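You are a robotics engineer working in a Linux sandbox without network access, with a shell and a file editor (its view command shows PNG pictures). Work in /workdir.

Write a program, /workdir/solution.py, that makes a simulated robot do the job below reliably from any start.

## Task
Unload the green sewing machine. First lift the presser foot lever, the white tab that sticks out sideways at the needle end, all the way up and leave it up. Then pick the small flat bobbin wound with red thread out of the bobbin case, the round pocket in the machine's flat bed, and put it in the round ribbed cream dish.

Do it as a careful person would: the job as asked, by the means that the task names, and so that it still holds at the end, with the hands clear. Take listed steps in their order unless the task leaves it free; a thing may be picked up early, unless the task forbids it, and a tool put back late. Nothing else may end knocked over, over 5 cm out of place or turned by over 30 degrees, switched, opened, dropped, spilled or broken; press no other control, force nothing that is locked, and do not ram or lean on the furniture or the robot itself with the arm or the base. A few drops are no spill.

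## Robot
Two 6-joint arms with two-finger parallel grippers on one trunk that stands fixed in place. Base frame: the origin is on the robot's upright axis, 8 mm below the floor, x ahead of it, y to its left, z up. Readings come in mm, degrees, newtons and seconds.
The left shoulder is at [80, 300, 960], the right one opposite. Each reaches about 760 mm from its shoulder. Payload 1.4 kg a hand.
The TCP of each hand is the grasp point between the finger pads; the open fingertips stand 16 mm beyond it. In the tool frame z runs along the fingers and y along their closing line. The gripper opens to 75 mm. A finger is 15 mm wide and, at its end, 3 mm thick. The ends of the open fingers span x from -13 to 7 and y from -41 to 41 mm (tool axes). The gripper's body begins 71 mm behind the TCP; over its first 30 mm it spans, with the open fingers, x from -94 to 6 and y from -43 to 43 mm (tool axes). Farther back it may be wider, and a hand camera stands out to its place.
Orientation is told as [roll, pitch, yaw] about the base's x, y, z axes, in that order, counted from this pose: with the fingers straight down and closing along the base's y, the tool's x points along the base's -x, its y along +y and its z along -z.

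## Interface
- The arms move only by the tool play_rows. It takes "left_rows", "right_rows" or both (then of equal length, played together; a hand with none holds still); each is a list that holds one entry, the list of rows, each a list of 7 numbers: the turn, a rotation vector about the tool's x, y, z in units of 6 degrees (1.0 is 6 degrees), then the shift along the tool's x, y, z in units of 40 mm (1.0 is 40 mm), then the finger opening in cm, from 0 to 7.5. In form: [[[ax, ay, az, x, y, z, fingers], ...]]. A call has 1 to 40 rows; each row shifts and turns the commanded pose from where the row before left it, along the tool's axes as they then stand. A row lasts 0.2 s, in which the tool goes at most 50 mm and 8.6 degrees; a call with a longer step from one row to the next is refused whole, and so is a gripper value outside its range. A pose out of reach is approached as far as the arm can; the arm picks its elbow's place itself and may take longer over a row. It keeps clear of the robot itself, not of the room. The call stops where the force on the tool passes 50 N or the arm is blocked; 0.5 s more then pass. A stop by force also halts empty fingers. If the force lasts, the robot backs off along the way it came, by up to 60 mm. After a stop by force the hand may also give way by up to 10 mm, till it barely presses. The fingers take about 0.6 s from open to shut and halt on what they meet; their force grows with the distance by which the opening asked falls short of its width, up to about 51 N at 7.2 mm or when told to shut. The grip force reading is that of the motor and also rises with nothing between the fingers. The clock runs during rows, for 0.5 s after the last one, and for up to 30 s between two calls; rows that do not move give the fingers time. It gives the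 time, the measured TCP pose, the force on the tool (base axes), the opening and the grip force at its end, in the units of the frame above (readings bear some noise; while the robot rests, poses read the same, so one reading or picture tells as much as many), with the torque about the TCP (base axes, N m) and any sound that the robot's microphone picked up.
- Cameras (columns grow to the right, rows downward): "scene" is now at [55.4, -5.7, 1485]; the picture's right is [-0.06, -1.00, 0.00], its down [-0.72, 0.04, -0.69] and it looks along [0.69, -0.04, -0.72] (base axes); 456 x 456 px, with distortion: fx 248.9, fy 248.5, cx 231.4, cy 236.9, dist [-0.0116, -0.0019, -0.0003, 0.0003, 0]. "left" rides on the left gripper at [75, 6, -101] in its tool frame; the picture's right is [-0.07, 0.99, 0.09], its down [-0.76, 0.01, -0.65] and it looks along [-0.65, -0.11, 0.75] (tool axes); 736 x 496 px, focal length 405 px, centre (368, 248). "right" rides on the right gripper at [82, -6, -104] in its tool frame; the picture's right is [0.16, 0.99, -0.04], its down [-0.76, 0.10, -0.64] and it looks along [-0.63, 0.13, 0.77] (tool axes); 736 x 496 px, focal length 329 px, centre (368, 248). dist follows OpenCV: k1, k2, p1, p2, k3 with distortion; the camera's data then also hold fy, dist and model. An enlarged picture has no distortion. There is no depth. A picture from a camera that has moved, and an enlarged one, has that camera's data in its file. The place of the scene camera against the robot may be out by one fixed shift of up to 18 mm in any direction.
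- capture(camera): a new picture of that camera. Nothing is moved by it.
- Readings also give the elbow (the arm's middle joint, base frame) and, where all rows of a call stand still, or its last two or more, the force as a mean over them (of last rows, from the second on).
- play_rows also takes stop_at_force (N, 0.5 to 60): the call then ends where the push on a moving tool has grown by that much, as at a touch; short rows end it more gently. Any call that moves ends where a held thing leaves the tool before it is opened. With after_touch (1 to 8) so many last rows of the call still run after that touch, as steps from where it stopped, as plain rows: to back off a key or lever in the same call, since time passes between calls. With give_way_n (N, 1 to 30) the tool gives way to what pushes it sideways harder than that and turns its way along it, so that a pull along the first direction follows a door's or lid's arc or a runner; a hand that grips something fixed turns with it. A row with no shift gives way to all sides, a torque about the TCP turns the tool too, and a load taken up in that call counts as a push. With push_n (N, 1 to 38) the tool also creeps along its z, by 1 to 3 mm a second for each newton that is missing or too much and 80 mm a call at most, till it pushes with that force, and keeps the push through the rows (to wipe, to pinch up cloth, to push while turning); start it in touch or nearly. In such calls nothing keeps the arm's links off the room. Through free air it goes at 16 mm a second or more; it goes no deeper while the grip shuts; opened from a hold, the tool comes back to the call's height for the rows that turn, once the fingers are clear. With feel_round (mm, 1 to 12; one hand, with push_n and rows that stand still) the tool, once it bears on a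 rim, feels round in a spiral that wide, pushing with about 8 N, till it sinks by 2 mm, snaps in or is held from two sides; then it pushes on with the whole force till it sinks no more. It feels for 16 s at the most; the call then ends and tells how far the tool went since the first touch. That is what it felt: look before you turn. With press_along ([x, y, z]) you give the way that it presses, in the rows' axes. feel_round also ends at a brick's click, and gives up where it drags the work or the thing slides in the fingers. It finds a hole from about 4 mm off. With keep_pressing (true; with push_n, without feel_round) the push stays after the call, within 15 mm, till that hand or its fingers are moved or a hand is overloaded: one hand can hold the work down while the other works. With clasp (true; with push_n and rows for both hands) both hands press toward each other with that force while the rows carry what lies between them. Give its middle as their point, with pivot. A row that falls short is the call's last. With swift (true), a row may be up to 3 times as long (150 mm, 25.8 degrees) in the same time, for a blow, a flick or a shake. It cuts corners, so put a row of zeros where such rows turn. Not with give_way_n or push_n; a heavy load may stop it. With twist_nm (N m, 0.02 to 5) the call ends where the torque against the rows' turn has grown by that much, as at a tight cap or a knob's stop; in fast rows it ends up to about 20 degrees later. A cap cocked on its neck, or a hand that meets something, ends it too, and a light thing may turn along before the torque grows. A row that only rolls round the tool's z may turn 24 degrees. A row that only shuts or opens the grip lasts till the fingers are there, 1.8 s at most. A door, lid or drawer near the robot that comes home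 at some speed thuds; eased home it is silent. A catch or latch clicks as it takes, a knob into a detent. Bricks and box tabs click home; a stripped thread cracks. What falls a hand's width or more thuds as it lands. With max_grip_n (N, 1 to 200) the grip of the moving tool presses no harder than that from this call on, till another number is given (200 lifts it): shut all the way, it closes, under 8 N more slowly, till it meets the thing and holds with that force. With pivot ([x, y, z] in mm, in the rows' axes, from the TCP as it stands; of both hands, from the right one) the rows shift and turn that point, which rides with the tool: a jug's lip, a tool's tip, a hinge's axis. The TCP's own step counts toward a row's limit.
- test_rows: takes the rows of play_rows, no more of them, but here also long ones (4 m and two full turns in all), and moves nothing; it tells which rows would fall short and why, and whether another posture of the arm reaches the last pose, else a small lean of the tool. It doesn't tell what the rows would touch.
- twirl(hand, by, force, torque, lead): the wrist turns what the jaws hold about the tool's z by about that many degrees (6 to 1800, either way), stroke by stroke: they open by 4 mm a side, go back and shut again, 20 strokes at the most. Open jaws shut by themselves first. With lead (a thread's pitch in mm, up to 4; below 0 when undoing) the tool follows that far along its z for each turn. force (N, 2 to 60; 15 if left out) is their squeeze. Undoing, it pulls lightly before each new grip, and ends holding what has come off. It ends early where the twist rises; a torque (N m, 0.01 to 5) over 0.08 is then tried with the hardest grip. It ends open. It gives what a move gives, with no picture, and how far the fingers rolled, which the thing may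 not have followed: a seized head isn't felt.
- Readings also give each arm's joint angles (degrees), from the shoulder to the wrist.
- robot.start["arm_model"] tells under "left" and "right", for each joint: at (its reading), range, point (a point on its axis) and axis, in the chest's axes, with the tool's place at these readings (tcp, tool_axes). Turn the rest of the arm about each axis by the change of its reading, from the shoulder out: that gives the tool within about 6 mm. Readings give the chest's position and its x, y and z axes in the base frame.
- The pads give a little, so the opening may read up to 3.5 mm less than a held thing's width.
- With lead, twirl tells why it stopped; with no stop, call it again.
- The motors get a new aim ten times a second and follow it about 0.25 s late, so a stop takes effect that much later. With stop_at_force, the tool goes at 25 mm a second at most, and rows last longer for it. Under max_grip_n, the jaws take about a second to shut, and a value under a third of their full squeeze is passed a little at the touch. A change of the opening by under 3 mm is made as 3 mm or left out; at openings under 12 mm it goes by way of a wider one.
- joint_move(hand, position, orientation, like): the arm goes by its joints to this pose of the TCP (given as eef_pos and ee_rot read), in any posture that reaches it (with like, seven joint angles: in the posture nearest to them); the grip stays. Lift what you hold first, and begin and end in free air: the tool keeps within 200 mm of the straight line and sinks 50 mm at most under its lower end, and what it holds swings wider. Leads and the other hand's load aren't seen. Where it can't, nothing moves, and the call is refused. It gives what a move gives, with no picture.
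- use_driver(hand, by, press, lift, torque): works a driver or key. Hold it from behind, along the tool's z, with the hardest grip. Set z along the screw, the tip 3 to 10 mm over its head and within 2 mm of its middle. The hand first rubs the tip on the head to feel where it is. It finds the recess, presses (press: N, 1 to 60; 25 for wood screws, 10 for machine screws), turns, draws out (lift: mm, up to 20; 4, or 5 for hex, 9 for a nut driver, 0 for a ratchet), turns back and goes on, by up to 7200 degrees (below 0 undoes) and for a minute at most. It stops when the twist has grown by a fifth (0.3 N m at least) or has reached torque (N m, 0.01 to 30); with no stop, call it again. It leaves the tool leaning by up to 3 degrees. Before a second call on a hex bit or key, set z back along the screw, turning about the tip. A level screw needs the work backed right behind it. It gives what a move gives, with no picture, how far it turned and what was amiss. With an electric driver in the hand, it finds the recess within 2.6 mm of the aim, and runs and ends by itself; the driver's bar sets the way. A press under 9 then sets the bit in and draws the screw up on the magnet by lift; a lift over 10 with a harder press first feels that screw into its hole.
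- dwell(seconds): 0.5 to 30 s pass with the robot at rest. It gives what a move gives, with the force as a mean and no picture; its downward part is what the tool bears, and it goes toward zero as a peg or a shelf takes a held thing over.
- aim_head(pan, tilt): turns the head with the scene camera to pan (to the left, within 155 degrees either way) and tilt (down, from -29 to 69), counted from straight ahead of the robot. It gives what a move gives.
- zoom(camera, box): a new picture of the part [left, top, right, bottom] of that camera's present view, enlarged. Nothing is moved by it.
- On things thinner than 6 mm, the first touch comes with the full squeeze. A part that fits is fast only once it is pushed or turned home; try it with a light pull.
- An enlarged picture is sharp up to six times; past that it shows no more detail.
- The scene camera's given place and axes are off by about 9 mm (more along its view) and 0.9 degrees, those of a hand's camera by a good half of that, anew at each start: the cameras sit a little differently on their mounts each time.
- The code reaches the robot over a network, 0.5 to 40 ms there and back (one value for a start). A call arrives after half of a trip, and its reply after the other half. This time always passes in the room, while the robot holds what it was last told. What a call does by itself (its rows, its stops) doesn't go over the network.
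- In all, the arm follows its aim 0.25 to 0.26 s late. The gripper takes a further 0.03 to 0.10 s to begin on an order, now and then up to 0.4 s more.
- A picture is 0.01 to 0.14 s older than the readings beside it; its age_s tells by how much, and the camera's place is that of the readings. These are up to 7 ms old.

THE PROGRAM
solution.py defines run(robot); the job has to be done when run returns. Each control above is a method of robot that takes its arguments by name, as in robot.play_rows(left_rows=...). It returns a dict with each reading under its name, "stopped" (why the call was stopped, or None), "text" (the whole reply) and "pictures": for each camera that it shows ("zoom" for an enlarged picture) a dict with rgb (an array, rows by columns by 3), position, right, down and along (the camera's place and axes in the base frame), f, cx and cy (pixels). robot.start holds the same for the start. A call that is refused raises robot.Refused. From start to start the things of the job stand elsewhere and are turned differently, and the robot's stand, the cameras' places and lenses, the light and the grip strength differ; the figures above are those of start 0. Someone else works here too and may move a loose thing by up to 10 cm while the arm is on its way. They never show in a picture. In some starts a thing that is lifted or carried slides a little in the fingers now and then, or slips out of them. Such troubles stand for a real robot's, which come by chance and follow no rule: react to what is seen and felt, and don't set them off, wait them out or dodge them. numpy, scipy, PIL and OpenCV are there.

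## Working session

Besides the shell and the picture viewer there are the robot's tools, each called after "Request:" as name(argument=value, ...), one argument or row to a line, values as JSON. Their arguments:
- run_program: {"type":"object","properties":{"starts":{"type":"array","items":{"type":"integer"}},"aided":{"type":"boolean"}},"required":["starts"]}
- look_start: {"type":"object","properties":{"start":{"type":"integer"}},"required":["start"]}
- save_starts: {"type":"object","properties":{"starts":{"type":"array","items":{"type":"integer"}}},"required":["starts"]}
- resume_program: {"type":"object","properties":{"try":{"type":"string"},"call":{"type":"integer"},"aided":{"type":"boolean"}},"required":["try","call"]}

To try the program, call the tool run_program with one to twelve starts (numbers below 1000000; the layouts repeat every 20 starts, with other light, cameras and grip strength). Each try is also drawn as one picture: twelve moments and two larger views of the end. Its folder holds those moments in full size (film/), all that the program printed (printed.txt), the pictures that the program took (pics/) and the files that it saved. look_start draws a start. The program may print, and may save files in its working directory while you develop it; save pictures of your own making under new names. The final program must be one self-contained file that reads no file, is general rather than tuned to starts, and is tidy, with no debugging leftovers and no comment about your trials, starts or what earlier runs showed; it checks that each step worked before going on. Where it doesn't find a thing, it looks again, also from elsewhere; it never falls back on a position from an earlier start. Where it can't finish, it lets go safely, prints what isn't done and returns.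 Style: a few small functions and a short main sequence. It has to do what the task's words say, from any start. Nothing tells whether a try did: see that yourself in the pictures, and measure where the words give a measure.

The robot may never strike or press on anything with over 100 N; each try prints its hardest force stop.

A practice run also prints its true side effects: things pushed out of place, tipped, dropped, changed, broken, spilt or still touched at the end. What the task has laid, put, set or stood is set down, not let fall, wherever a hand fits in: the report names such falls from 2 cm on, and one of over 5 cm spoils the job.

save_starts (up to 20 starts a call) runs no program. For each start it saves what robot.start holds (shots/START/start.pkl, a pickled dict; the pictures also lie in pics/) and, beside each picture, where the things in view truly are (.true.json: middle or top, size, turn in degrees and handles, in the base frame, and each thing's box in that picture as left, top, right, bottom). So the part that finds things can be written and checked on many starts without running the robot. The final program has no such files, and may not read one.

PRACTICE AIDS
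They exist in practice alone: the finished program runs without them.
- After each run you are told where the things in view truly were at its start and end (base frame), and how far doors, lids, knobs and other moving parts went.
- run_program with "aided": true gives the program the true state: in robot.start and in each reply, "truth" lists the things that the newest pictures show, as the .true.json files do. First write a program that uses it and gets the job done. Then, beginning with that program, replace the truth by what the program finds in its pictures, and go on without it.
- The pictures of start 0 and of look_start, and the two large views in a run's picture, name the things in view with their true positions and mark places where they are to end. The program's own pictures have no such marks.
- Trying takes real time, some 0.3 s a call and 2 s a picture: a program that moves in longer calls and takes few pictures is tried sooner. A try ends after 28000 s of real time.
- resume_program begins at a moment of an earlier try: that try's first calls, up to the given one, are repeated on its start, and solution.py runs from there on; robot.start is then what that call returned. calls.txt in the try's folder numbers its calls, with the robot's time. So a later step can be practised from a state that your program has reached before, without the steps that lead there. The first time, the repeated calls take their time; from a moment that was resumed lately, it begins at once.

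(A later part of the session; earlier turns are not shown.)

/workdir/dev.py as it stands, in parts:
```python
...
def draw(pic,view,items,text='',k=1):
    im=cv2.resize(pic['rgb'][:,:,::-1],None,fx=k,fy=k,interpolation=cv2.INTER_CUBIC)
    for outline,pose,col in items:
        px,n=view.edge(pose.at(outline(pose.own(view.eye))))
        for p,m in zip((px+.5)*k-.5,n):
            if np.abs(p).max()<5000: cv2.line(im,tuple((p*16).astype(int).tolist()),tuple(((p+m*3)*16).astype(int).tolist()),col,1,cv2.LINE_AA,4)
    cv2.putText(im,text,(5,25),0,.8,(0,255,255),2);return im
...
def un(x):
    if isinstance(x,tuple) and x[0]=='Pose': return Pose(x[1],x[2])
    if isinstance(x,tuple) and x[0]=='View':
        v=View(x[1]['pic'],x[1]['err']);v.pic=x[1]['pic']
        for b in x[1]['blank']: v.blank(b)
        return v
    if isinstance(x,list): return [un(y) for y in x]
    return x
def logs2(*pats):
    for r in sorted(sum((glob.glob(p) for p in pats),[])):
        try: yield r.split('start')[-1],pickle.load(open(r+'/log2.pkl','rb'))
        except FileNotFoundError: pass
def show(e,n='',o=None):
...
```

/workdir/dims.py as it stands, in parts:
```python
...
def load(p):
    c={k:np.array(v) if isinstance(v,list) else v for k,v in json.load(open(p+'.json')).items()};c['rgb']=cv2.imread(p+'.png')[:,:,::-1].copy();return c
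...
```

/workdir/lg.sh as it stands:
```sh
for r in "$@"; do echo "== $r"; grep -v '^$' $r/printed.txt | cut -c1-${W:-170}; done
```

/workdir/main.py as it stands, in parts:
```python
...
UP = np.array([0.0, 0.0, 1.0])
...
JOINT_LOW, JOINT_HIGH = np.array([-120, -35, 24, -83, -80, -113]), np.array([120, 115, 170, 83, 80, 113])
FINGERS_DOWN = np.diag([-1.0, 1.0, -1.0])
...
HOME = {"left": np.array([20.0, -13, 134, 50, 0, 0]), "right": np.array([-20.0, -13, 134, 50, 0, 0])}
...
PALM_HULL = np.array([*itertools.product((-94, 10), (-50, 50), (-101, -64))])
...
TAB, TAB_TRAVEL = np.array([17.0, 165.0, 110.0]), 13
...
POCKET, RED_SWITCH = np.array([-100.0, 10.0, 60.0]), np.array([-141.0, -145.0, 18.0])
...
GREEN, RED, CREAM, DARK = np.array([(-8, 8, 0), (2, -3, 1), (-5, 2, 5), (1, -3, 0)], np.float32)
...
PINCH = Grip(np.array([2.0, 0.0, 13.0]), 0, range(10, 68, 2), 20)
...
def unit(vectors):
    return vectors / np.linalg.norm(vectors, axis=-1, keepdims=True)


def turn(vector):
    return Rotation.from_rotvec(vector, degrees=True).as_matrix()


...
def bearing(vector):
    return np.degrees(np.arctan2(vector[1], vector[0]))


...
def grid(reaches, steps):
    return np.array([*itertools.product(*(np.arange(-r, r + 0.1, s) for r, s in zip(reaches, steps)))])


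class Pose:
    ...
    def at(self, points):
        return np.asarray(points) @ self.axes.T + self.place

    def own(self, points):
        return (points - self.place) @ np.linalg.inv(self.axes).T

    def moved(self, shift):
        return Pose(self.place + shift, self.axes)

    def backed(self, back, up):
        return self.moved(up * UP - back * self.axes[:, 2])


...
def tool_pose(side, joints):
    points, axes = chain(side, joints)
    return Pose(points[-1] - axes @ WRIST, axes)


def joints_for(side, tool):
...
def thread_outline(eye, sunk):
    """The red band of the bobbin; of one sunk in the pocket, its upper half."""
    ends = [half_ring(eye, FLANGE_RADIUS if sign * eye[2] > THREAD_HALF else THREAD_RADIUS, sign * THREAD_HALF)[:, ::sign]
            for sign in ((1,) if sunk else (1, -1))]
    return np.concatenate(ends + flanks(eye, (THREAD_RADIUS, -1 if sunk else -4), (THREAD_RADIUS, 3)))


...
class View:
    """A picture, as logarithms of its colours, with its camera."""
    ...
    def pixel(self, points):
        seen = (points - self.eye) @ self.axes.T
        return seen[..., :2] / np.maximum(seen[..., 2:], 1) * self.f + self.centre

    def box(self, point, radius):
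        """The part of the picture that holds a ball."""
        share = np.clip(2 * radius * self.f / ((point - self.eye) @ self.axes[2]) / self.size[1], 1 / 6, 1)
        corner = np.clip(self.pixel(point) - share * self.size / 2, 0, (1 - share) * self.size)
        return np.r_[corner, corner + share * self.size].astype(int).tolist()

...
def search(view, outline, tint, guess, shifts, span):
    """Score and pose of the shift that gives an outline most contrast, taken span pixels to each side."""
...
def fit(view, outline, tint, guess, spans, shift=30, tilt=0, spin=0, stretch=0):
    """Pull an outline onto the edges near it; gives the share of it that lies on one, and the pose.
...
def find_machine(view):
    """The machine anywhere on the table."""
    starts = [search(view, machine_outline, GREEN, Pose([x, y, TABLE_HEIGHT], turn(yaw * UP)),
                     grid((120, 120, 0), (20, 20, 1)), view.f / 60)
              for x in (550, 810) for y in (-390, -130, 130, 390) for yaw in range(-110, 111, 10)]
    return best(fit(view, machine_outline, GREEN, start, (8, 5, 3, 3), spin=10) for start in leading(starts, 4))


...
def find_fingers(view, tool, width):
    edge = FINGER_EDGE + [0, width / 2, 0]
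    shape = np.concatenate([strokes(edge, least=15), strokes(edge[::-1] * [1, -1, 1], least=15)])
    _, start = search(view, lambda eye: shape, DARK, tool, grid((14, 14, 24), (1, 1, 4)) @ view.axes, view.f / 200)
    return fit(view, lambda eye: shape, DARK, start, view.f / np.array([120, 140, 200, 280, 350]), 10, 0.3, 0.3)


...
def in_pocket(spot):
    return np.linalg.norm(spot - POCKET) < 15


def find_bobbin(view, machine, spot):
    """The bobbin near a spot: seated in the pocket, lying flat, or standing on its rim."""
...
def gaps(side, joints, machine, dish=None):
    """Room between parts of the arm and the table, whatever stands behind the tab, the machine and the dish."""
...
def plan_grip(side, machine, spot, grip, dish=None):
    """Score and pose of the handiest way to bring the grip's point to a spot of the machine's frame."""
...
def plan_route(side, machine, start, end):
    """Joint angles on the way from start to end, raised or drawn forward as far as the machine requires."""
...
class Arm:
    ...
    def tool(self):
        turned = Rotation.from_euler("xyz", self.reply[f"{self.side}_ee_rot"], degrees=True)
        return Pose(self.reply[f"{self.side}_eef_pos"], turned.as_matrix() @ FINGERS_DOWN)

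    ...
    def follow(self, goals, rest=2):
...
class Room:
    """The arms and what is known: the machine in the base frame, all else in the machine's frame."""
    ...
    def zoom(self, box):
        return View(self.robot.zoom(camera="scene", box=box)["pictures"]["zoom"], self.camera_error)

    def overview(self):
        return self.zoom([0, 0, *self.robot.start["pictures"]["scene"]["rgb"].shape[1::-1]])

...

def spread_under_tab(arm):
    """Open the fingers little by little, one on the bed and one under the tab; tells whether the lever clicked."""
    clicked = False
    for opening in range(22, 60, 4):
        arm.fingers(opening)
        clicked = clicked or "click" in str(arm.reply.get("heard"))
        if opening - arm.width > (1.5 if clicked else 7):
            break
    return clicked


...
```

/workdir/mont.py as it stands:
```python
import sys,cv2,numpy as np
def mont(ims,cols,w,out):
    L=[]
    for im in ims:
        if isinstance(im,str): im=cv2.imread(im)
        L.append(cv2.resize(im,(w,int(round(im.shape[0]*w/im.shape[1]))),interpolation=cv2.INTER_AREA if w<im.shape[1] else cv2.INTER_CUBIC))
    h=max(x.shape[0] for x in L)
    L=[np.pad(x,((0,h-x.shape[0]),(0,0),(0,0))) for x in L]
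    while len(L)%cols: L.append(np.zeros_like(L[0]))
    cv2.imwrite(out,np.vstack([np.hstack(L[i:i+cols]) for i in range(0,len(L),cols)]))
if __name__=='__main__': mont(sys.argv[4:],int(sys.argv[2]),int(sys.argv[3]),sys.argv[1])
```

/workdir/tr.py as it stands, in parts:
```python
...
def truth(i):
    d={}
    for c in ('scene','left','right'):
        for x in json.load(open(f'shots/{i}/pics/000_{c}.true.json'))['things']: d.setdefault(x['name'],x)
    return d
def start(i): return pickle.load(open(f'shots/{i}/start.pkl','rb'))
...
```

View /workdir/v/a.png

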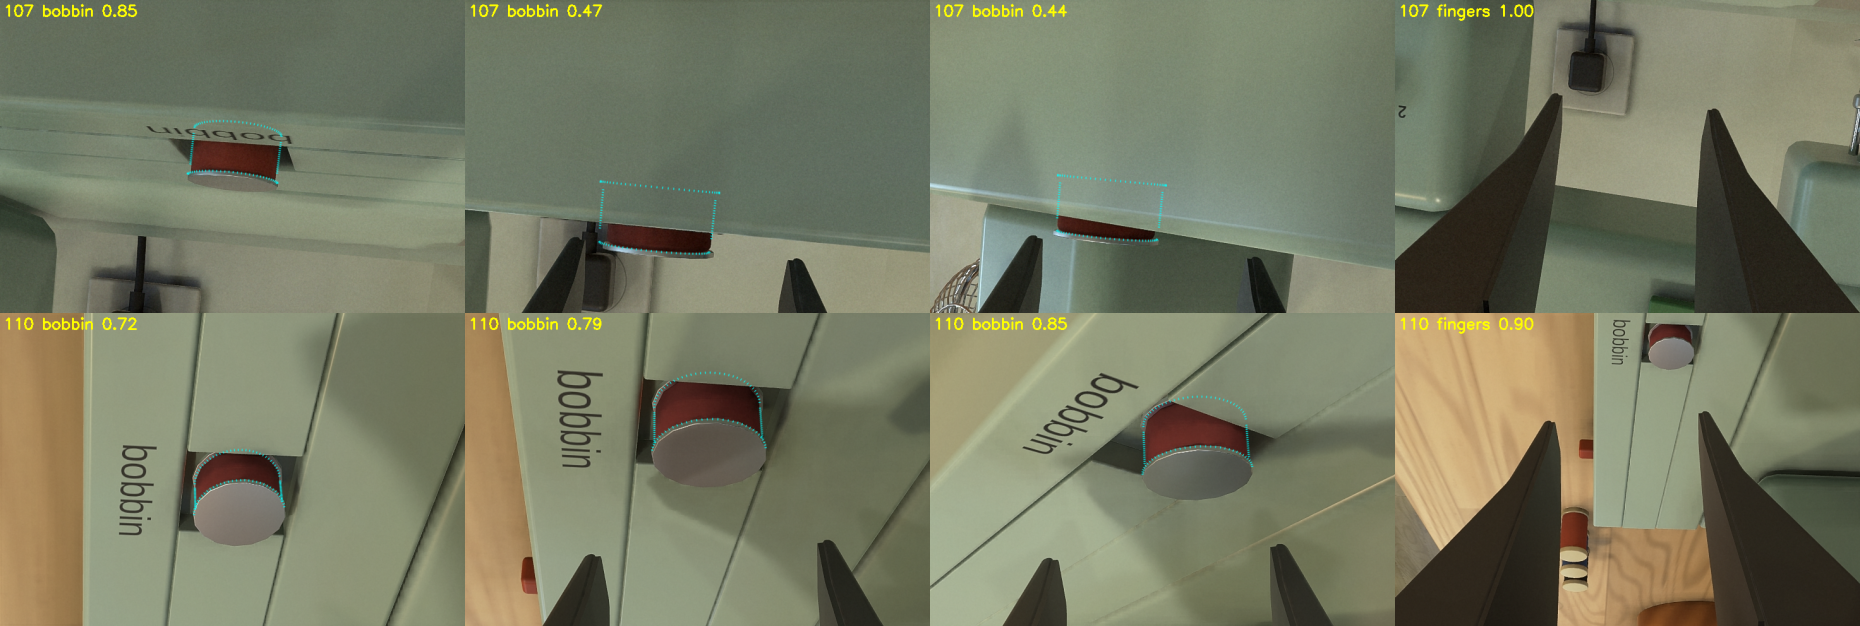

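```bash
cd /workdir; cat > t23.py <<'E'
exec(open('dev.py').read())
import re
P=[];O=[];P2=[];O2=[]
print(sorted({tuple(truth(i)['wound bobbin']['size']) for i in range(20) if 'wound bobbin' in truth(i)}))
for r in sorted(glob.glob('runs/01[1-5]*')):
  for n,L in logs2(r):
    txt=open(r+'/printed.txt').read()
    closes=[(np.array(eval(m[0])),np.array(eval(m[1]))) for m in re.findall(r'line/pick_bobbin (\[.*?\]) e (\[.*?\]) w [34]',txt)]
    cams={};mach=None;pairs=[];last=None;k=0;pend=None
    for e in L:
        if e['name']=='find_machine_zoom': S=turn(bearing(un(e['o'])[1].axes[:,0])*UP)
        if e['name'] not in('find_fingers','find_machine_near','find_bobbin','find_dish') or e['name']=='find_dish' and 'tilt' not in e['k']: continue
        a=un(e['a']);v=a[0];sc,o=un(e['o'])
        if e['name']=='find_fingers': continue
        b=e['a'][0][1]['blank'][2];A=np.linalg.lstsq(np.c_[PALM_HULL,np.ones(8)],b,rcond=None)[0];T=Pose(A[3],A[:3].T)
        if e['name']=='find_machine_near':
            R=o.axes@S.T;mach=o
            if last and last[0]=='m' and np.allclose(a[2],TAB) and len(pairs)==0:
                d=T.place-last[1].place;P.append(d-R@d);O.append(o.at(TAB)-last[2].at(TAB));pairs.append(1)
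            last=('m',T,o)
        if e['name']=='find_bobbin':
            if last[0]=='b' and k<len(closes):
                d=T.place-last[1].place;c,err=closes[k];k+=1
                if in_pocket(a[2]):
                    if sc>.6: P2.append(d-R@d);O2.append(o.place-last[2].place)
                    rel=T.own(o.place-R@(c-T.place));up=T.axes.T@mach.axes[:,2];fw=unit(np.cross(up,[0,1,0]));fw*=-np.sign(fw[0])
                    low=np.array([6.2,0,16]);pend=(up,fw,low)
                    pm=T.own(mach.at(POCKET)+d-R@d-R@(c-T.place))
                    print(f"\n{n} lean {np.degrees(np.arccos(-up[2])):.0f} roll {up[1]*57:.0f} ef {err@T.axes@fw:.1f} ez {err[2]} est f {(rel-low)@fw:.1f} y {rel[1]:.1f} u {(rel-low)@up:.1f} | mach f {(pm-low)@fw:.1f} u {(pm-low)@up:.1f}",end='')
                last=('x',)
            else: last=('b',T,o);pend=None
        if e['name']=='find_dish' and pend and e['k'].get('stretch'):
            up,fw,low=pend;pend=None;w=View(v.pic,e['a'][0][1]['err']);ax=T.axes@np.c_[fw,np.cross(up,fw),up]
            ol=functools.partial(thread_outline,sunk=False)
            s,st=search(w,ol,RED,Pose(T.at(low),ax),grid((14,3,0),(.5,.5,1))@ax.T,1.5);s,p=fit(w,ol,RED,st,(4,3,2,2),10,3,3)
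            q=T.own(p.place);eye=T.own(w.eye);t=((low-eye)@up)/((q-eye)@up);q2=eye+(q-eye)*t
            print(f" | held {s:.2f} f {(q-low)@fw:.1f} u {(q-low)@up:.1f} plane f {(q2-low)@fw:.1f}",end='')
print()
for P,O in((P,O),(P2,O2)):
    P=np.array(P);O=np.array(O);g=(P*O).sum()/(P*P).sum();print(len(P),'gain %.2f'%g,O.std(0),(O-P).std(0),(O-g*P).std(0),O.mean(0),(O-P).mean(0))
E
python t23.py
```

```text
[(21.0, 21.0, 12.0)]Traceback (most recent call last):
  File "/workdir/t23.py", line 17, in <module>
    R=o.axes@S.T;mach=o
             ^
NameError: name 'S' is not defined
```

```bash
cd /workdir; sed -i "s/if e\['name'\]=='find_machine_zoom'/if e['name'] in('find_machine','find_machine_zoom')/" t23.py; python t23.py
```

```text
[(21.0, 21.0, 12.0)]

30 lean 32 roll -0 ef -4.6 ez 5.0 est f 4.5 y -1.2 u -0.2 | mach f 3.8 u -3.1 | held 0.84 f 3.0 u -2.5 plane f -1.9
31 lean 48 roll -0 ef 3.8 ez 6.4 est f -3.3 y 1.2 u -1.3 | mach f -3.0 u -1.4 | held 0.92 f -3.0 u -1.0 plane f -7.5
35 lean 44 roll -0 ef 2.1 ez 6.4 est f -1.0 y -1.0 u -1.2 | mach f 0.9 u -2.0 | held 0.81 f -0.9 u -0.4 plane f -3.2
33 lean 20 roll 0 ef 0.7 ez 5.1 est f 1.9 y 0.2 u -0.8 | mach f 2.8 u -1.1 | held 0.67 f 4.3 u -3.0 plane f 0.4
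34 lean 50 roll -0 ef 7.7 ez 6.2 est f -7.8 y 3.1 u -1.0 | mach f -6.9 u -1.8 | held 0.83 f -5.1 u 1.0 plane f 2.4
41 lean 22 roll -0 ef 1.1 ez 4.6 est f 1.7 y -0.6 u -0.3 | mach f 2.0 u -0.7 | held 0.82 f 6.7 u -3.8 plane f 1.2
43 lean 36 roll 0 ef 1.7 ez 6.2 est f -1.2 y -1.1 u -1.4 | mach f -5.5 u -4.3 | held 0.91 f 0.7 u -2.5 plane f -5.7
49 lean 56 roll -0 ef 3.3 ez 5.1 est f -3.0 y 1.1 u 0.1 | mach f -1.3 u -2.4 | held 0.98 f -0.8 u -1.2 plane f -45.4
44 lean 36 roll -0 ef -0.3 ez 6.3 est f 2.7 y 0.4 u -1.3 | mach f 3.3 u -1.3 | held 0.83 f 4.5 u -1.3 plane f 0.8
46 lean 38 roll -0 ef 1.6 ez 6.2 est f -0.5 y -0.1 u -1.3 | mach f -0.5 u -0.4 | held 0.77 f 1.1 u -1.3 plane f -2.7
52 lean 56 roll 0 ef 4.2 ez 7.2 est f -4.4 y 2.2 u -1.9 | mach f -6.1 u -1.1 | held 0.91 f -4.3 u -1.4 plane f -42.9
56 lean 20 roll 0 ef 2.0 ez 4.6 est f 0.6 y 0.2 u -0.0 | mach f 3.1 u -4.9 | held 0.74 f 2.5 u -1.9 plane f 0.1
57 lean 62 roll -0 ef 1.2 ez 4.7 est f -1.5 y 0.7 u 0.3 | mach f 2.9 u -4.7 | held 0.83 f 3.5 u -0.8 plane f 15.9
60 lean 38 roll -0 ef -0.3 ez 5.8 est f 1.5 y -1.6 u -0.7 | mach f 3.6 u -2.5
67 lean 60 roll -0 ef 0.0 ez 4.3 est f -0.1 y 0.7 u 0.5 | mach f 3.3 u -7.2 | held 0.38 f -0.1 u -0.7 plane f -111.1
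45 lean 50 roll -0 ef 2.2 ez 5.2 est f -1.8 y -0.4 u -0.1 | mach f -2.8 u -1.0
48 lean 42 roll 0 ef 1.5 ez 5.8 est f -1.1 y 2.3 u -0.7 | mach f -0.2 u -1.3
52 lean 56 roll -0 ef 5.4 ez 6.6 est f -5.6 y 3.4 u -1.3 | mach f -8.3 u -1.1
53 lean 19 roll -0 ef 0.8 ez 4.0 est f 2.2 y 0.2 u 0.2 | mach f 3.4 u -0.8
55 lean 44 roll -0 ef 1.6 ez 6.3 est f -0.4 y -1.4 u -1.0 | mach f 1.5 u -1.6
56 lean 20 roll 0 ef 1.4 ez 4.5 est f 1.3 y -0.2 u 0.3 | mach f 3.8 u -4.5
62 lean 22 roll 0 ef -0.7 ez 2.9 est f 3.9 y -0.2 u 1.4 | mach f 6.2 u 0.3
77 lean 60 roll 0 ef 4.0 ez 5.5 est f -4.0 y -0.5 u -0.3 | mach f 0.1 u -5.1
100 lean 38 roll -0 ef 0.3 ez 5.9 est f 1.1 y -1.8 u -0.8 | mach f 2.6 u -2.1
100 lean 38 roll 0 ef 0.2 ez 6.7 est f 1.3 y -1.4 u -1.5 | mach f 1.3 u -2.4 | held 0.92 f 3.9 u -2.0 plane f -2.3
103 lean 36 roll 0 ef 1.7 ez 6.4 est f -1.3 y -0.3 u -1.7 | mach f -7.9 u -4.3
107 lean 62 roll -0 ef -0.2 ez 0.9 est f -0.3 y 0.7 u 3.6 | mach f 17.9 u -5.7
107 lean 62 roll 0 ef -0.3 ez 2.9 est f -0.0 y 0.3 u 1.8 | mach f 0.5 u -5.4
110 lean 32 roll -0 ef 2.1 ez 6.5 est f -2.4 y 1.1 u -0.3 | mach f -3.6 u -4.8
110 lean 38 roll -0 ef -0.0 ez 5.5 est f -0.5 y 2.6 u 0.3 | mach f -1.4 u -3.4
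110 lean 34 roll -0 ef 3.2 ez 5.1 est f -3.6 y -0.4 u 0.2 | mach f -3.7 u -1.7
114 lean 50 roll -0 ef 7.1 ez 6.6 est f -7.1 y 1.9 u -1.5 | mach f -7.6 u -1.2
114 lean 50 roll -0 ef 1.7 ez 7.3 est f -1.8 y 1.0 u -2.3 | mach f -3.4 u -2.7 | held 0.93 f 2.3 u -1.9 plane f -19.4
45 lean 48 roll -0 ef 2.4 ez 7.1 est f -1.7 y -1.7 u -2.0 | mach f -1.4 u -3.9
56 lean 18 roll 0 ef 1.1 ez 5.0 est f 1.4 y 1.3 u -0.7 | mach f 2.3 u 0.8
62 lean 20 roll 0 ef 0.0 ez 3.0 est f 3.5 y -0.2 u 1.3 | mach f 5.7 u -0.0
62 lean 20 roll 0 ef 0.3 ez 2.9 est f 3.0 y -1.4 u 1.4 | mach f 5.7 u -0.2 | held 0.79 f 7.4 u -2.6 plane f 3.8
38 gain 0.70 [5.7 9.2 3.2] [5.6 9.2 3.2] [5.6 9.2 3.1] [-0.3 -0.3  0.8] [-0.5 -0.4  0.9]
35 gain 0.68 [3.1 2.7 3.5] [2.7 2.6 3.1] [2.7 2.6 3. ] [-0.1  0.3  0.8] [0.5 0.4 1.5]
```

```bash
cd /workdir; sed -n '56,60p;77,80p' runs/015_start110/calls.txt | cut -c1-150; cat > solution.py <<'E'
import numpy as np,cv2
def run(robot):
    ims=[]
    for w in (40,26,21,17,0):
        r=robot.play_rows(left_rows=[[[0]*6+[w/10]]*2])
        print(w,r['left_eef_pos'],r['left_ee_rot'],r['left_gripper_width'],r['left_grasp_force'],r['left_force'])
        if w!=26: ims.append(robot.zoom(camera='left',box=[250,130,490,292])['pictures']['zoom']['rgb'][:,:,::-1])
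    cv2.imwrite('close.png',np.vstack([np.hstack(ims[:2]),np.hstack(ims[2:])]))
E
```

```text
56 80.0 s play_rows
57 81.7 s play_rows
58 82.8 s play_rows
59 84.7 s play_rows
60 90.9 s play_rows
77 109.6 s play_rows
78 111.2 s play_rows
79 112.3 s play_rows
80 114.2 s play_rows
```

Request:
resume_program(
  try="015_start110",
  call=78,
)

```text
start 110: the program ran to its end; ended at 116 s after 9 calls; force stops 0; side effects: the hand isn't clear of kept wound bobbin1; picture: runs/016_start110/film.png
truly, at the start (base frame, mm): presser foot lever middle [530.0, 464.0, 887.0], slid to 13.2 (shut 0.0, open 13.0); ramekin middle [514.0, 204.0, 810.0], turned -20.0 degrees; stiff leather strap middle [340.0, 349.0, 788.0], turned 9.0 degrees; potted money plant middle [363.0, 573.0, 912.0], turned 47.0 degrees; sewing machine middle [670.0, 440.0, 923.0], turned -4.0 degrees; stitch length dial middle [806.0, 386.0, 912.0], turned to 0.0 degrees (shut 0.0, open 120.0)
truly, at the end (base frame, mm): wound bobbin middle [666.0, 342.0, 847.0], turned -174.0 degrees; ramekin middle [514.0, 204.0, 810.0], turned -20.0 degrees; sewing machine middle [684.0, 442.0, 923.0], turned -4.0 degrees; thread spool middle [948.0, 265.0, 809.0], turned -4.0 degrees; thread spool middle [993.0, 262.0, 809.0], turned -4.0 degrees; stiff leather strap middle [340.0, 349.0, 788.0], turned 9.0 degrees; potted money plant middle [363.0, 573.0, 912.0], turned 47.0 degrees; thread spool middle [1038.0, 259.0, 809.0], turned -4.0 degrees; sewing machine plug middle [800.0, 725.0, 907.0], turned -4.0 degrees
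truly, parts that move: presser foot lever slides from 0 (shut) to 13 (open) mm: 13.2 at the start, -0 to 13.2 on the way, 0 at the end; stitch length dial turns from 0 (shut) to 120 (open) degrees: 0 at the start, 0 to 0 on the way, 0 at the end
40 [680.0, 363.0, 884.8] [-3.8, -44.7, 40.2] 40.0 0.0 [8.9, -0.6, 2.3]
26 [678.9, 364.1, 884.6] [-3.4, -44.7, 40.0] 26.0 0.1 [-1.7, 0.3, -0.3]
21 [679.7, 363.3, 884.9] [-3.9, -44.6, 40.1] 21.1 0.1 [0.6, -0.8, -0.3]
17 [679.6, 363.5, 884.9] [-3.8, -44.6, 40.1] 18.5 7.3 [-3.4, -0.2, 0.2]
0 [684.6, 363.0, 887.8] [-4.9, -45.7, 41.0] 0.0 43.4 [-11.7, 0.2, -1.5]
```

```bash
cd /workdir; python -c "
import cv2;i=cv2.imread('runs/016_start110/close.png');cv2.imwrite('v/a.png',cv2.resize(i,None,fx=.8,fy=.8))"; W=130 sh lg.sh runs/015_start110 | sed -n 4,34p | sed 's/spread_under_tab/sp/'
```

```text
find_machine 0.9 [665.1,449.1,764.5] up [0.0,-0.0] yaw 85.4 
scene fit 0.8 [660.7,449.8,767.6]
  #7 14.4 l travel/_travel [438.4,412.5,910.0] e [-0.1,-1.4,-1.2] w 46.0 
find_fingers 0.57 [-2.4,-0.0,4.5] up [35.9,37.6] yaw -43.7 
find_machine_near 0.53 [526.6,526.1,911.7] up [-3.9,-6.4] yaw 89.9 
Trouble: the needle end was not found
  #11 20.6 l send_home/survey [244.8,367.8,896.2] e [0.8,0.8,-2.0] w 46.0 
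find_machine 0.89 [663.8,448.4,765.5] up [0.0,-0.0] yaw 85.6 
scene fit 0.8 [660.1,449.8,768.1]
  #16 28.2 l travel/_travel [438.2,414.1,909.0] e [0.3,0.3,-2.8] w 46.0 
find_fingers 0.57 [-0.5,-0.1,0.8] up [36.0,37.6] yaw -43.8 
find_machine_near 0.94 [494.2,471.2,930.5] up [-4.3,-2.5] yaw 86.3 
  #20 31.4 l line/reach [462.6,437.0,919.0] e [-1.6,-0.6,-1.0] w 0.0 
  #21 32.3 l reach/lift_lever [463.9,437.6,917.6] e [-0.3,-0.0,-2.4] w 0.0 
  #22 33.2 l reach/lift_lever [464.9,437.5,920.7] e [0.7,-0.1,0.7] w 0.0 
find_machine_near 0.85 [492.4,472.6,929.7] up [-4.4,-2.9] yaw 86.8 
  #24 36.0 l line/reach [487.9,463.0,903.8] e [-1.3,-2.7,-2.3] w 0.0 
  #25 36.9 l reach/lift_lever [489.3,465.7,906.0] e [0.1,-0.0,-0.1] w 0.0 
  #26 38.0 l fingers/sp [486.1,462.5,897.0] e [-3.1,-3.2,-9.1] w 21.8 
  #27 39.0 l fingers/sp [486.1,462.4,896.9] e [-3.1,-3.3,-9.2] w 25.5 
  #28 40.0 l fingers/sp [486.6,462.8,898.5] e [-2.6,-2.9,-7.6] w 29.2 
  #29 41.0 l fingers/sp [487.1,463.1,899.7] e [-2.1,-2.6,-6.4] w 32.8  heard:click
  #30 46.7 l fingers/sp [487.0,463.2,900.0] e [-2.2,-2.5,-6.1] w 33.3 
  #31 48.2 l fingers/lift_lever [488.1,463.7,902.9] e [-1.1,-2.0,-3.2] w 13.8 
  #32 50.7 l line/lift_lever [442.2,420.2,932.6] e [-0.2,1.2,-1.4] w 13.8 
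find_machine_near 0.91 [494.1,472.0,932.2] up [-4.5,-2.5] yaw 86.5 
lever_rise 12.0
  #34 57.5 l send_home/survey [243.8,366.7,898.6] e [-0.2,-0.3,0.4] w 13.8 
find_machine 0.88 [668.6,447.1,810.5] up [-0.0,-0.0] yaw 84.3 
scene fit 0.81 [657.9,443.6,820.3]
red_spots [[-107.8,21.3,65.0],[-238.2,-334.7,5.0]]
```

View /workdir/v/a.png

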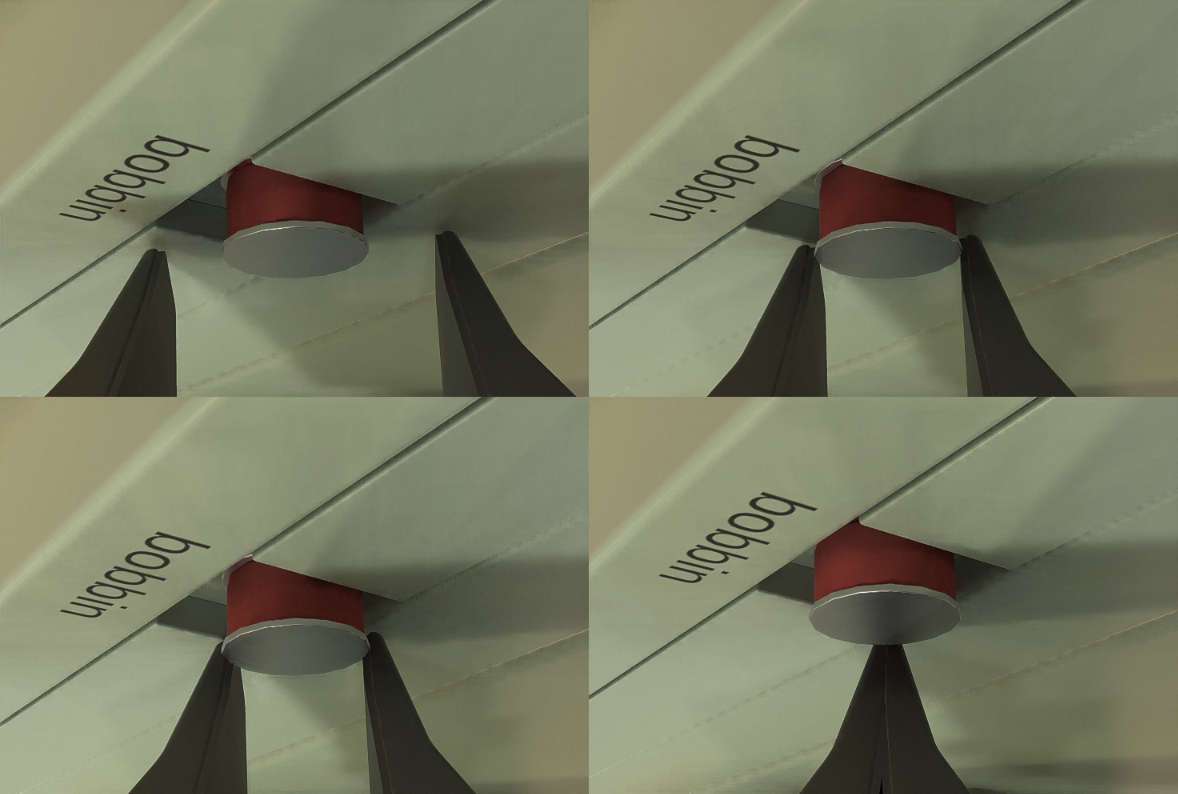

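```bash
cd /workdir; cat > t24.py <<'E'
exec(open('dev.py').read())
A=[];B=[]
for r in sorted(glob.glob('runs/01[1-5]*')):
  for n,L in logs2(r):
    S=[(un(e['o'])[1].moved(-np.asarray(e['a'][0][1]['err']))) for e in L if e['name']=='find_machine_zoom' and e['o'][0]>.6]
    if len(S)>2 and '015' in r: print(n,[ (s.at(POCKET)-S[0].at(POCKET))[:2].round().astype(int).tolist() for s in S[1:]])
    if not S: continue
    s=Pose(S[0].place,turn(bearing(S[0].axes[:,0])*UP))
    a=[un(e['o'])[1].at(TAB)-s.at(TAB) for e in L if e['name']=='find_machine_near' and np.allclose(e['a'][2],TAB) and e['o'][0]>.6]
    b=[un(e['o'])[1].at(POCKET)-s.at(POCKET) for e in L if e['name']=='find_machine_near' and np.allclose(e['a'][2],POCKET) and e['o'][0]>.6]
    if a and b: A.append(a[0]);B.append(b[0])
A=np.array(A);B=np.array(B);print(len(A),np.abs(A).max(0))
for w in (0,.3,.5,.7,1): d=B-w*A;print(w,np.sqrt((d**2).mean(0)),np.abs(d).max(0))
E
python t24.py; ls runs/015_start110/film | head -20
```

```text
100 [[1, 0], [1, 0], [2, 0]]
103 [[1, 0], [1, 0]]
107 [[0, 0], [0, 0], [0, 0], [0, 0], [0, 0], [0, 0], [0, 0], [0, 0]]
110 [[-1, 0], [0, 0], [0, 1], [14, 1], [14, 1], [14, 2], [14, 2], [14, 2], [14, 1]]
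114 [[1, 2], [1, 1]]
45 [[1, 1], [1, 1]]
56 [[0, 0], [0, 0]]
62 [[0, 0], [0, 0]]
23 [29.8 18.8 52.9]
0 [15.5 10.  15.8] [38.2 22.4 42.6]
0.3 [12.5  8.  10.2] [39.  16.8 26.7]
0.5 [10.8  6.9  6.7] [39.6 17.2 16.1]
0.7 [9.7 6.2 4.2] [40.2 18.5 10.6]
1 [9.3 6.  6. ] [41.1 20.5 17.7]
00_0s.png
01_21s.png
02_33s.png
03_58s.png
04_80s.png
05_101s.png
06_122s.png
07_139s.png
08_170s.png
09_208s.png
10_246s.png
11_286s.png
```

View /workdir/runs/015_start110/film.png

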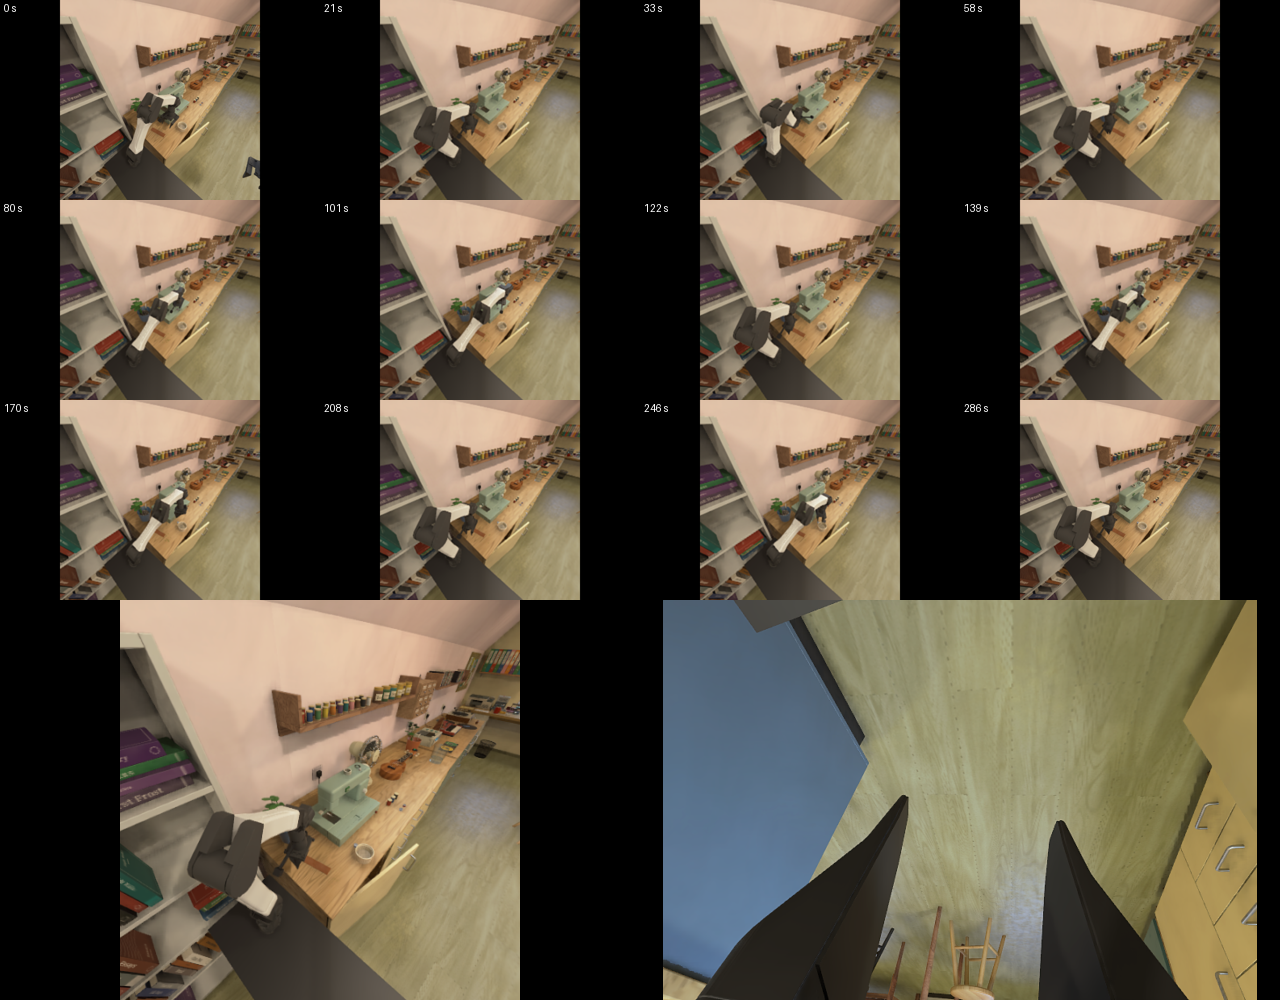

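```bash
cd /workdir; cat > t25.py <<'E'
exec(open('dev.py').read())
for n,L in logs2('runs/015_start110'):
    S=[un(e['o'])[1] for e in L if e['name']=='find_machine_zoom'];S=[Pose(s.place,turn(bearing(s.axes[:,0])*UP)) for s in S]
    D=[un(e['o'])[1] for e in L if e['name']=='find_dish'];D=Pose(S[0].own(D[1].place),S[0].axes.T@D[1].axes)
    T0=plan_grip('left',S[2],POCKET,PINCH,D)[1];T=plan_grip('left',S[3],np.array([-106.8,21.9,65]),PINCH._replace(shunned=[T0.axes]),D)[1].backed(45,35)
    way=plan_route('left',S[3],HOME['left'],joints_for('left',T).clip(JOINT_LOW,JOINT_HIGH));print(T.place,[tool_pose('left',q).place for q in way],way)
    Q=np.vstack([np.linspace(a,b,10) for a,b in itertools.pairwise([HOME['left']]+way)]);print([(int(gaps('left',q,S[3]).min()),int(gaps('left',q,S[3]).argmin())) for q in Q[::2]])
    open('solution.py','w').write(open('main.py').read()+f'''
def run(robot):
    robot.start.update(robot.dwell(seconds=.5));robot.start['pictures']=robot.capture(camera='scene')['pictures']
    room=Room(robot);a=room.arms[0];way=np.array({np.array(way).tolist()});ov=room.overview();m=find_machine(ov)[1];box=ov.box(m.at(110*UP),290)
    for q in [*np.linspace(way[0],way[1],9),way[2]]:
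        a.follow([q]);s,m=fit(room.zoom(box),machine_outline,GREEN,m,(20,14,10,6,4,3),shift=(30,30,1),spin=2)
        print(a.reply['time_s'],a.tool.place,(a.tool.place-tool_pose('left',q).place).round(1),a.reply['left_force'],round(s,2),m.place.round(),a.reply.get('heard'))
''')
E
python t25.py
```

```text
[641.4 337.2 955.8] [array([244. , 367. , 955.8]), array([641.4, 337.2, 955.8]), array([641.4, 337.2, 955.8])] [array([ 20. , -15.4, 122.5,  64. ,  -0. ,   0. ]), array([ -0.8,  56.1,  32.5,  58. ,  23.5, -31.2]), array([ -0.8,  56.1,  32.5,  58. ,  23.5, -31.2])]
[(74, 0), (86, 0), (99, 0), (105, 5), (105, 5), (106, 5), (86, 5), (81, 5), (31, 5), (39, 5), (53, 5), (53, 5), (53, 5), (53, 5), (53, 5)]
```

Request:
resume_program(
  try="015_start110",
  call=66,
)

```text
start 110: the program ran to its end; ended at 110 s after 23 calls; force stops 0; side effects: sewing machine was pushed out of place; sewing machine is still touched; picture: runs/017_start110/film.png
truly, at the start (base frame, mm): presser foot lever middle [530.0, 464.0, 887.0], slid to 13.2 (shut 0.0, open 13.0); ramekin middle [514.0, 204.0, 810.0], turned -20.0 degrees; stiff leather strap middle [340.0, 349.0, 788.0], turned 9.0 degrees; potted money plant middle [363.0, 573.0, 912.0], turned 47.0 degrees; sewing machine middle [670.0, 440.0, 923.0], turned -4.0 degrees; stitch length dial middle [806.0, 386.0, 912.0], turned to 0.0 degrees (shut 0.0, open 120.0)
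truly, at the end (base frame, mm): presser foot lever middle [617.0, 415.0, 900.0], slid to 0.0 (shut 0.0, open 13.0); wound bobbin middle [757.0, 315.0, 847.0], turned -159.0 degrees; ramekin middle [514.0, 204.0, 810.0], turned -20.0 degrees; needle bar middle [656.0, 399.0, 901.0], slid to -0.0 (shut 0.0, open 19.0); sewing machine middle [759.0, 414.0, 923.0], turned 6.0 degrees; bobbin winder switch middle [867.0, 420.0, 1048.0], slid to 0.0 (shut 0.0, open 22.0); stiff leather strap middle [340.0, 349.0, 788.0], turned 9.0 degrees; sewing machine switch middle [918.0, 289.0, 805.0], slid to -0.0 (shut 0.0, open 22.0); potted money plant middle [363.0, 573.0, 912.0], turned 47.0 degrees; hand wheel middle [958.0, 455.0, 992.0], turned to -0.0 degrees (shut 0.0, open 360.0); thread spool middle [948.0, 265.0, 809.0], turned -4.0 degrees; sewing machine cord middle [824.0, 654.0, 811.0]; thread spool middle [993.0, 262.0, 809.0], turned -4.0 degrees; sewing machine plug middle [800.0, 725.0, 907.0], turned -4.0 degrees; thread spool middle [672.0, 613.0, 1299.0], turned -50.0 degrees; thread spool middle [625.0, 619.0, 1299.0], turned 61.0 degrees
truly, parts that move: presser foot lever slides from 0 (shut) to 13 (open) mm: 13.2 at the start, -0 to 13.2 on the way, 0 at the end; stitch length dial turns from 0 (shut) to 120 (open) degrees: 0 at the start, 0 to 0 on the way, 0 at the end; needle bar slides from 0 (shut) to 19 (open) mm: -0 at the start, -0 to -0 on the way, -0 at the end; sewing run key slides from 0 (shut) to 3 (open) mm: -0 at the start, -0 to -0 on the way, -0 at the end; bobbin winder switch slides from 0 (shut) to 22 (open) mm: 0 at the start, 0 to 0 on the way, 0 at the end; sewing machine switch slides from 0 (shut) to 22 (open) mm: -0 at the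 start, -0 to -0 on the way, -0 at the end; hand wheel turns from 0 (shut) to 360 (open) degrees: -0 at the start, -0 to -0 on the way, -0 at the end
96.9 [240.1 366.9 952.3] [-3.9 -0.1 -3.5] [1.1, -1.0, -1.6] 0.76 [664. 451. 764.] None
98.4 [297.  380.4 970.1] [ 0.4  0.5 -3.8] [-3.3, -0.4, -1.7] 0.7 [664. 451. 765.] None
100.0 [353.3 391.  982.6] [ 2.3  2.6 -3.9] [-3.6, -1.6, -1.6] 0.65 [663. 451. 765.] None
101.5 [407.4 396.5 987. ] [ 1.4  4.7 -6.6] [-4.7, -0.8, -2.0] 0.63 [663. 451. 765.] None
103.0 [462.8 396.9 989.6] [ 2.6  6.7 -5.7] [-4.9, 0.5, -2.3] 0.62 [663. 451. 764.] None
104.6 [511.1 390.5 988.3] [-1.   6.9 -3.6] [-1.1, 0.9, 2.2] 0.55 [664. 451. 764.] None
106.1 [543.8 386.6 985.2] [-16.6  14.4   1.4] [-8.8, 1.1, 0.6] 0.48 [687. 446. 764.] None
107.7 [593.1 373.6 984.8] [-10.8  17.1  13.3] [-8.8, 1.4, 2.5] 0.13 [700. 436. 764.] None
109.2 [637.6 358.5 984. ] [-3.8 21.3 28.2] [-8.7, 1.5, 5.3] 0.12 [698. 435. 764.] None
110.4 [637.6 358.5 984. ] [-3.8 21.3 28.2] [-8.6, 1.4, 5.2] 0.11 [701. 433. 764.] None
```

```bash
cd /workdir; ls runs/016_start110/pics | tail -8; cat > t26.py <<'E'
exec(open('dev.py').read())
import json
for n,L in logs2('runs/015_start110'):
    E=[e for e in L if e['name']=='find_bobbin'][3];a=un(E['a']);o=un(E['o'])[1]
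    b=E['a'][0][1]['blank'][2];A=np.linalg.lstsq(np.c_[PALM_HULL,np.ones(8)],b,rcond=None)[0];T0=Pose(A[3],A[:3].T);err=T0.axes.T@E['a'][0][1]['err']
f=sorted(glob.glob('runs/016_start110/pics/*zoom.png'))[-4];p=json.load(open(f[:-3]+'json'));p['rgb']=cv2.imread(f)[:,:,::-1]
T=Pose([680.0, 363.0, 884.8],Rotation.from_euler('xyz',[-3.8, -44.7, 40.2],degrees=True).as_matrix()@FINGERS_DOWN)
v=View(p,T.axes@err);s,F=find_fingers(v,T,40);print('fingers',s,T.own(F.place))
s,B=find_bobbin(v,a[1],a[2]);up=T.axes.T@a[1].axes[:,2];fw=unit(np.cross(up,[0,1,0]));fw*=-np.sign(fw[0]);low=np.array([6.2,0,16])
for P in (B,o): r=T.own(P.place)-low;print(s,P.place,'f %.1f y %.1f u %.1f'%(r@fw,r[1],r@up))
print(unit(T.own(B.place)-T.own(v.eye))@np.c_[fw,up]*57)
im=draw(p,v,[(lambda e:thread_outline(e,True),B,(255,255,0)),(lambda e:thread_outline(e,True),o,(255,0,255))])
for y in(-20,20): cv2.circle(im,tuple(v.pixel(T.at(low+[0,y,0])).astype(int).tolist()),4,(0,255,255))
mont([im,show(E)],2,736,'v/a.png')
E
python t26.py
```

```text
095_zoom.json
095_zoom.png
099_zoom.json
099_zoom.png
101_zoom.json
101_zoom.png
103_zoom.json
103_zoom.png
fingers 0.9464285714285714 [-0.  -0.1 -0.2]
0.8787878787878788 [680.1 362.  866.9] f -7.6 y -0.0 u -1.3
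0.8787878787878788 [686.  368.8 868.6] f 1.4 y 1.7 u -0.6
[ 52.7 -21.4]
```

View /workdir/v/a.png

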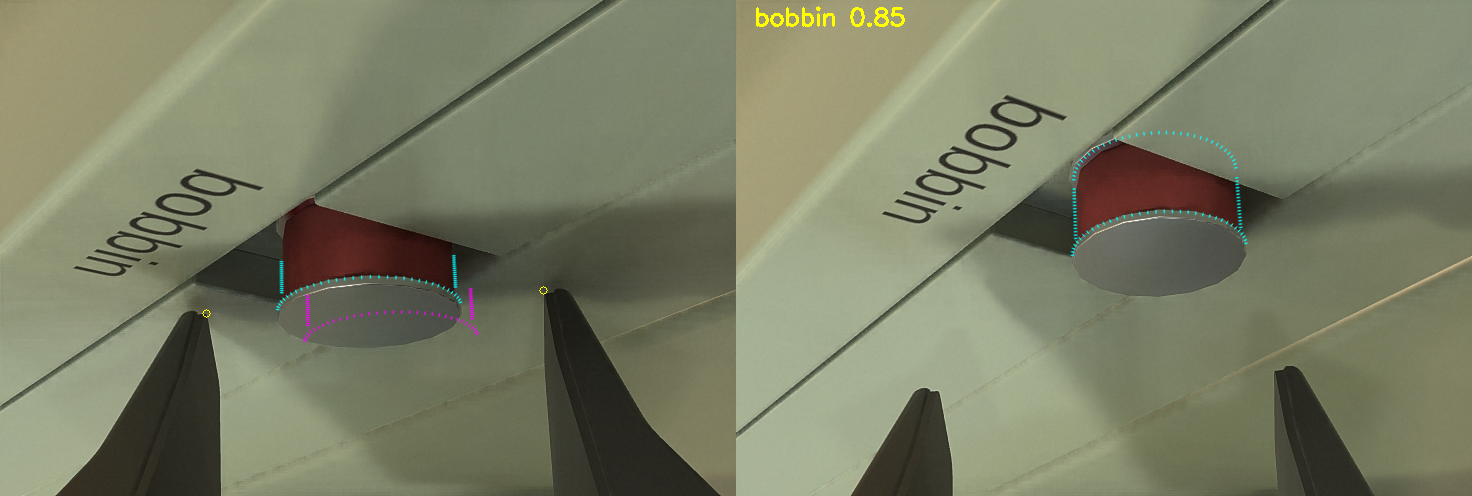

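```bash
cd /workdir; cat > t27.py <<'E'
exec(open('dev.py').read())
ims=[]
for n,L in logs2('runs/015_start107'):
    E=[e for e in L if e['name']=='red_in_dish'];ims+=[show(E[i],n) for i in (2,4,5)]
    ims[0]=ims[0][ims[0].shape[0]//3:ims[0].shape[0]*2//3,ims[0].shape[0]//4:ims[0].shape[0]*3//4]
for n,L in logs2('runs/015_start110'):
    E=[e for e in L if e['name']=='find_bobbin'];ims+=[show(E[i],n) for i in (6,7,8,10,12,13)]
mont(ims,3,560,'v/a.png')
E
python t27.py
```

```text
(no output)
```

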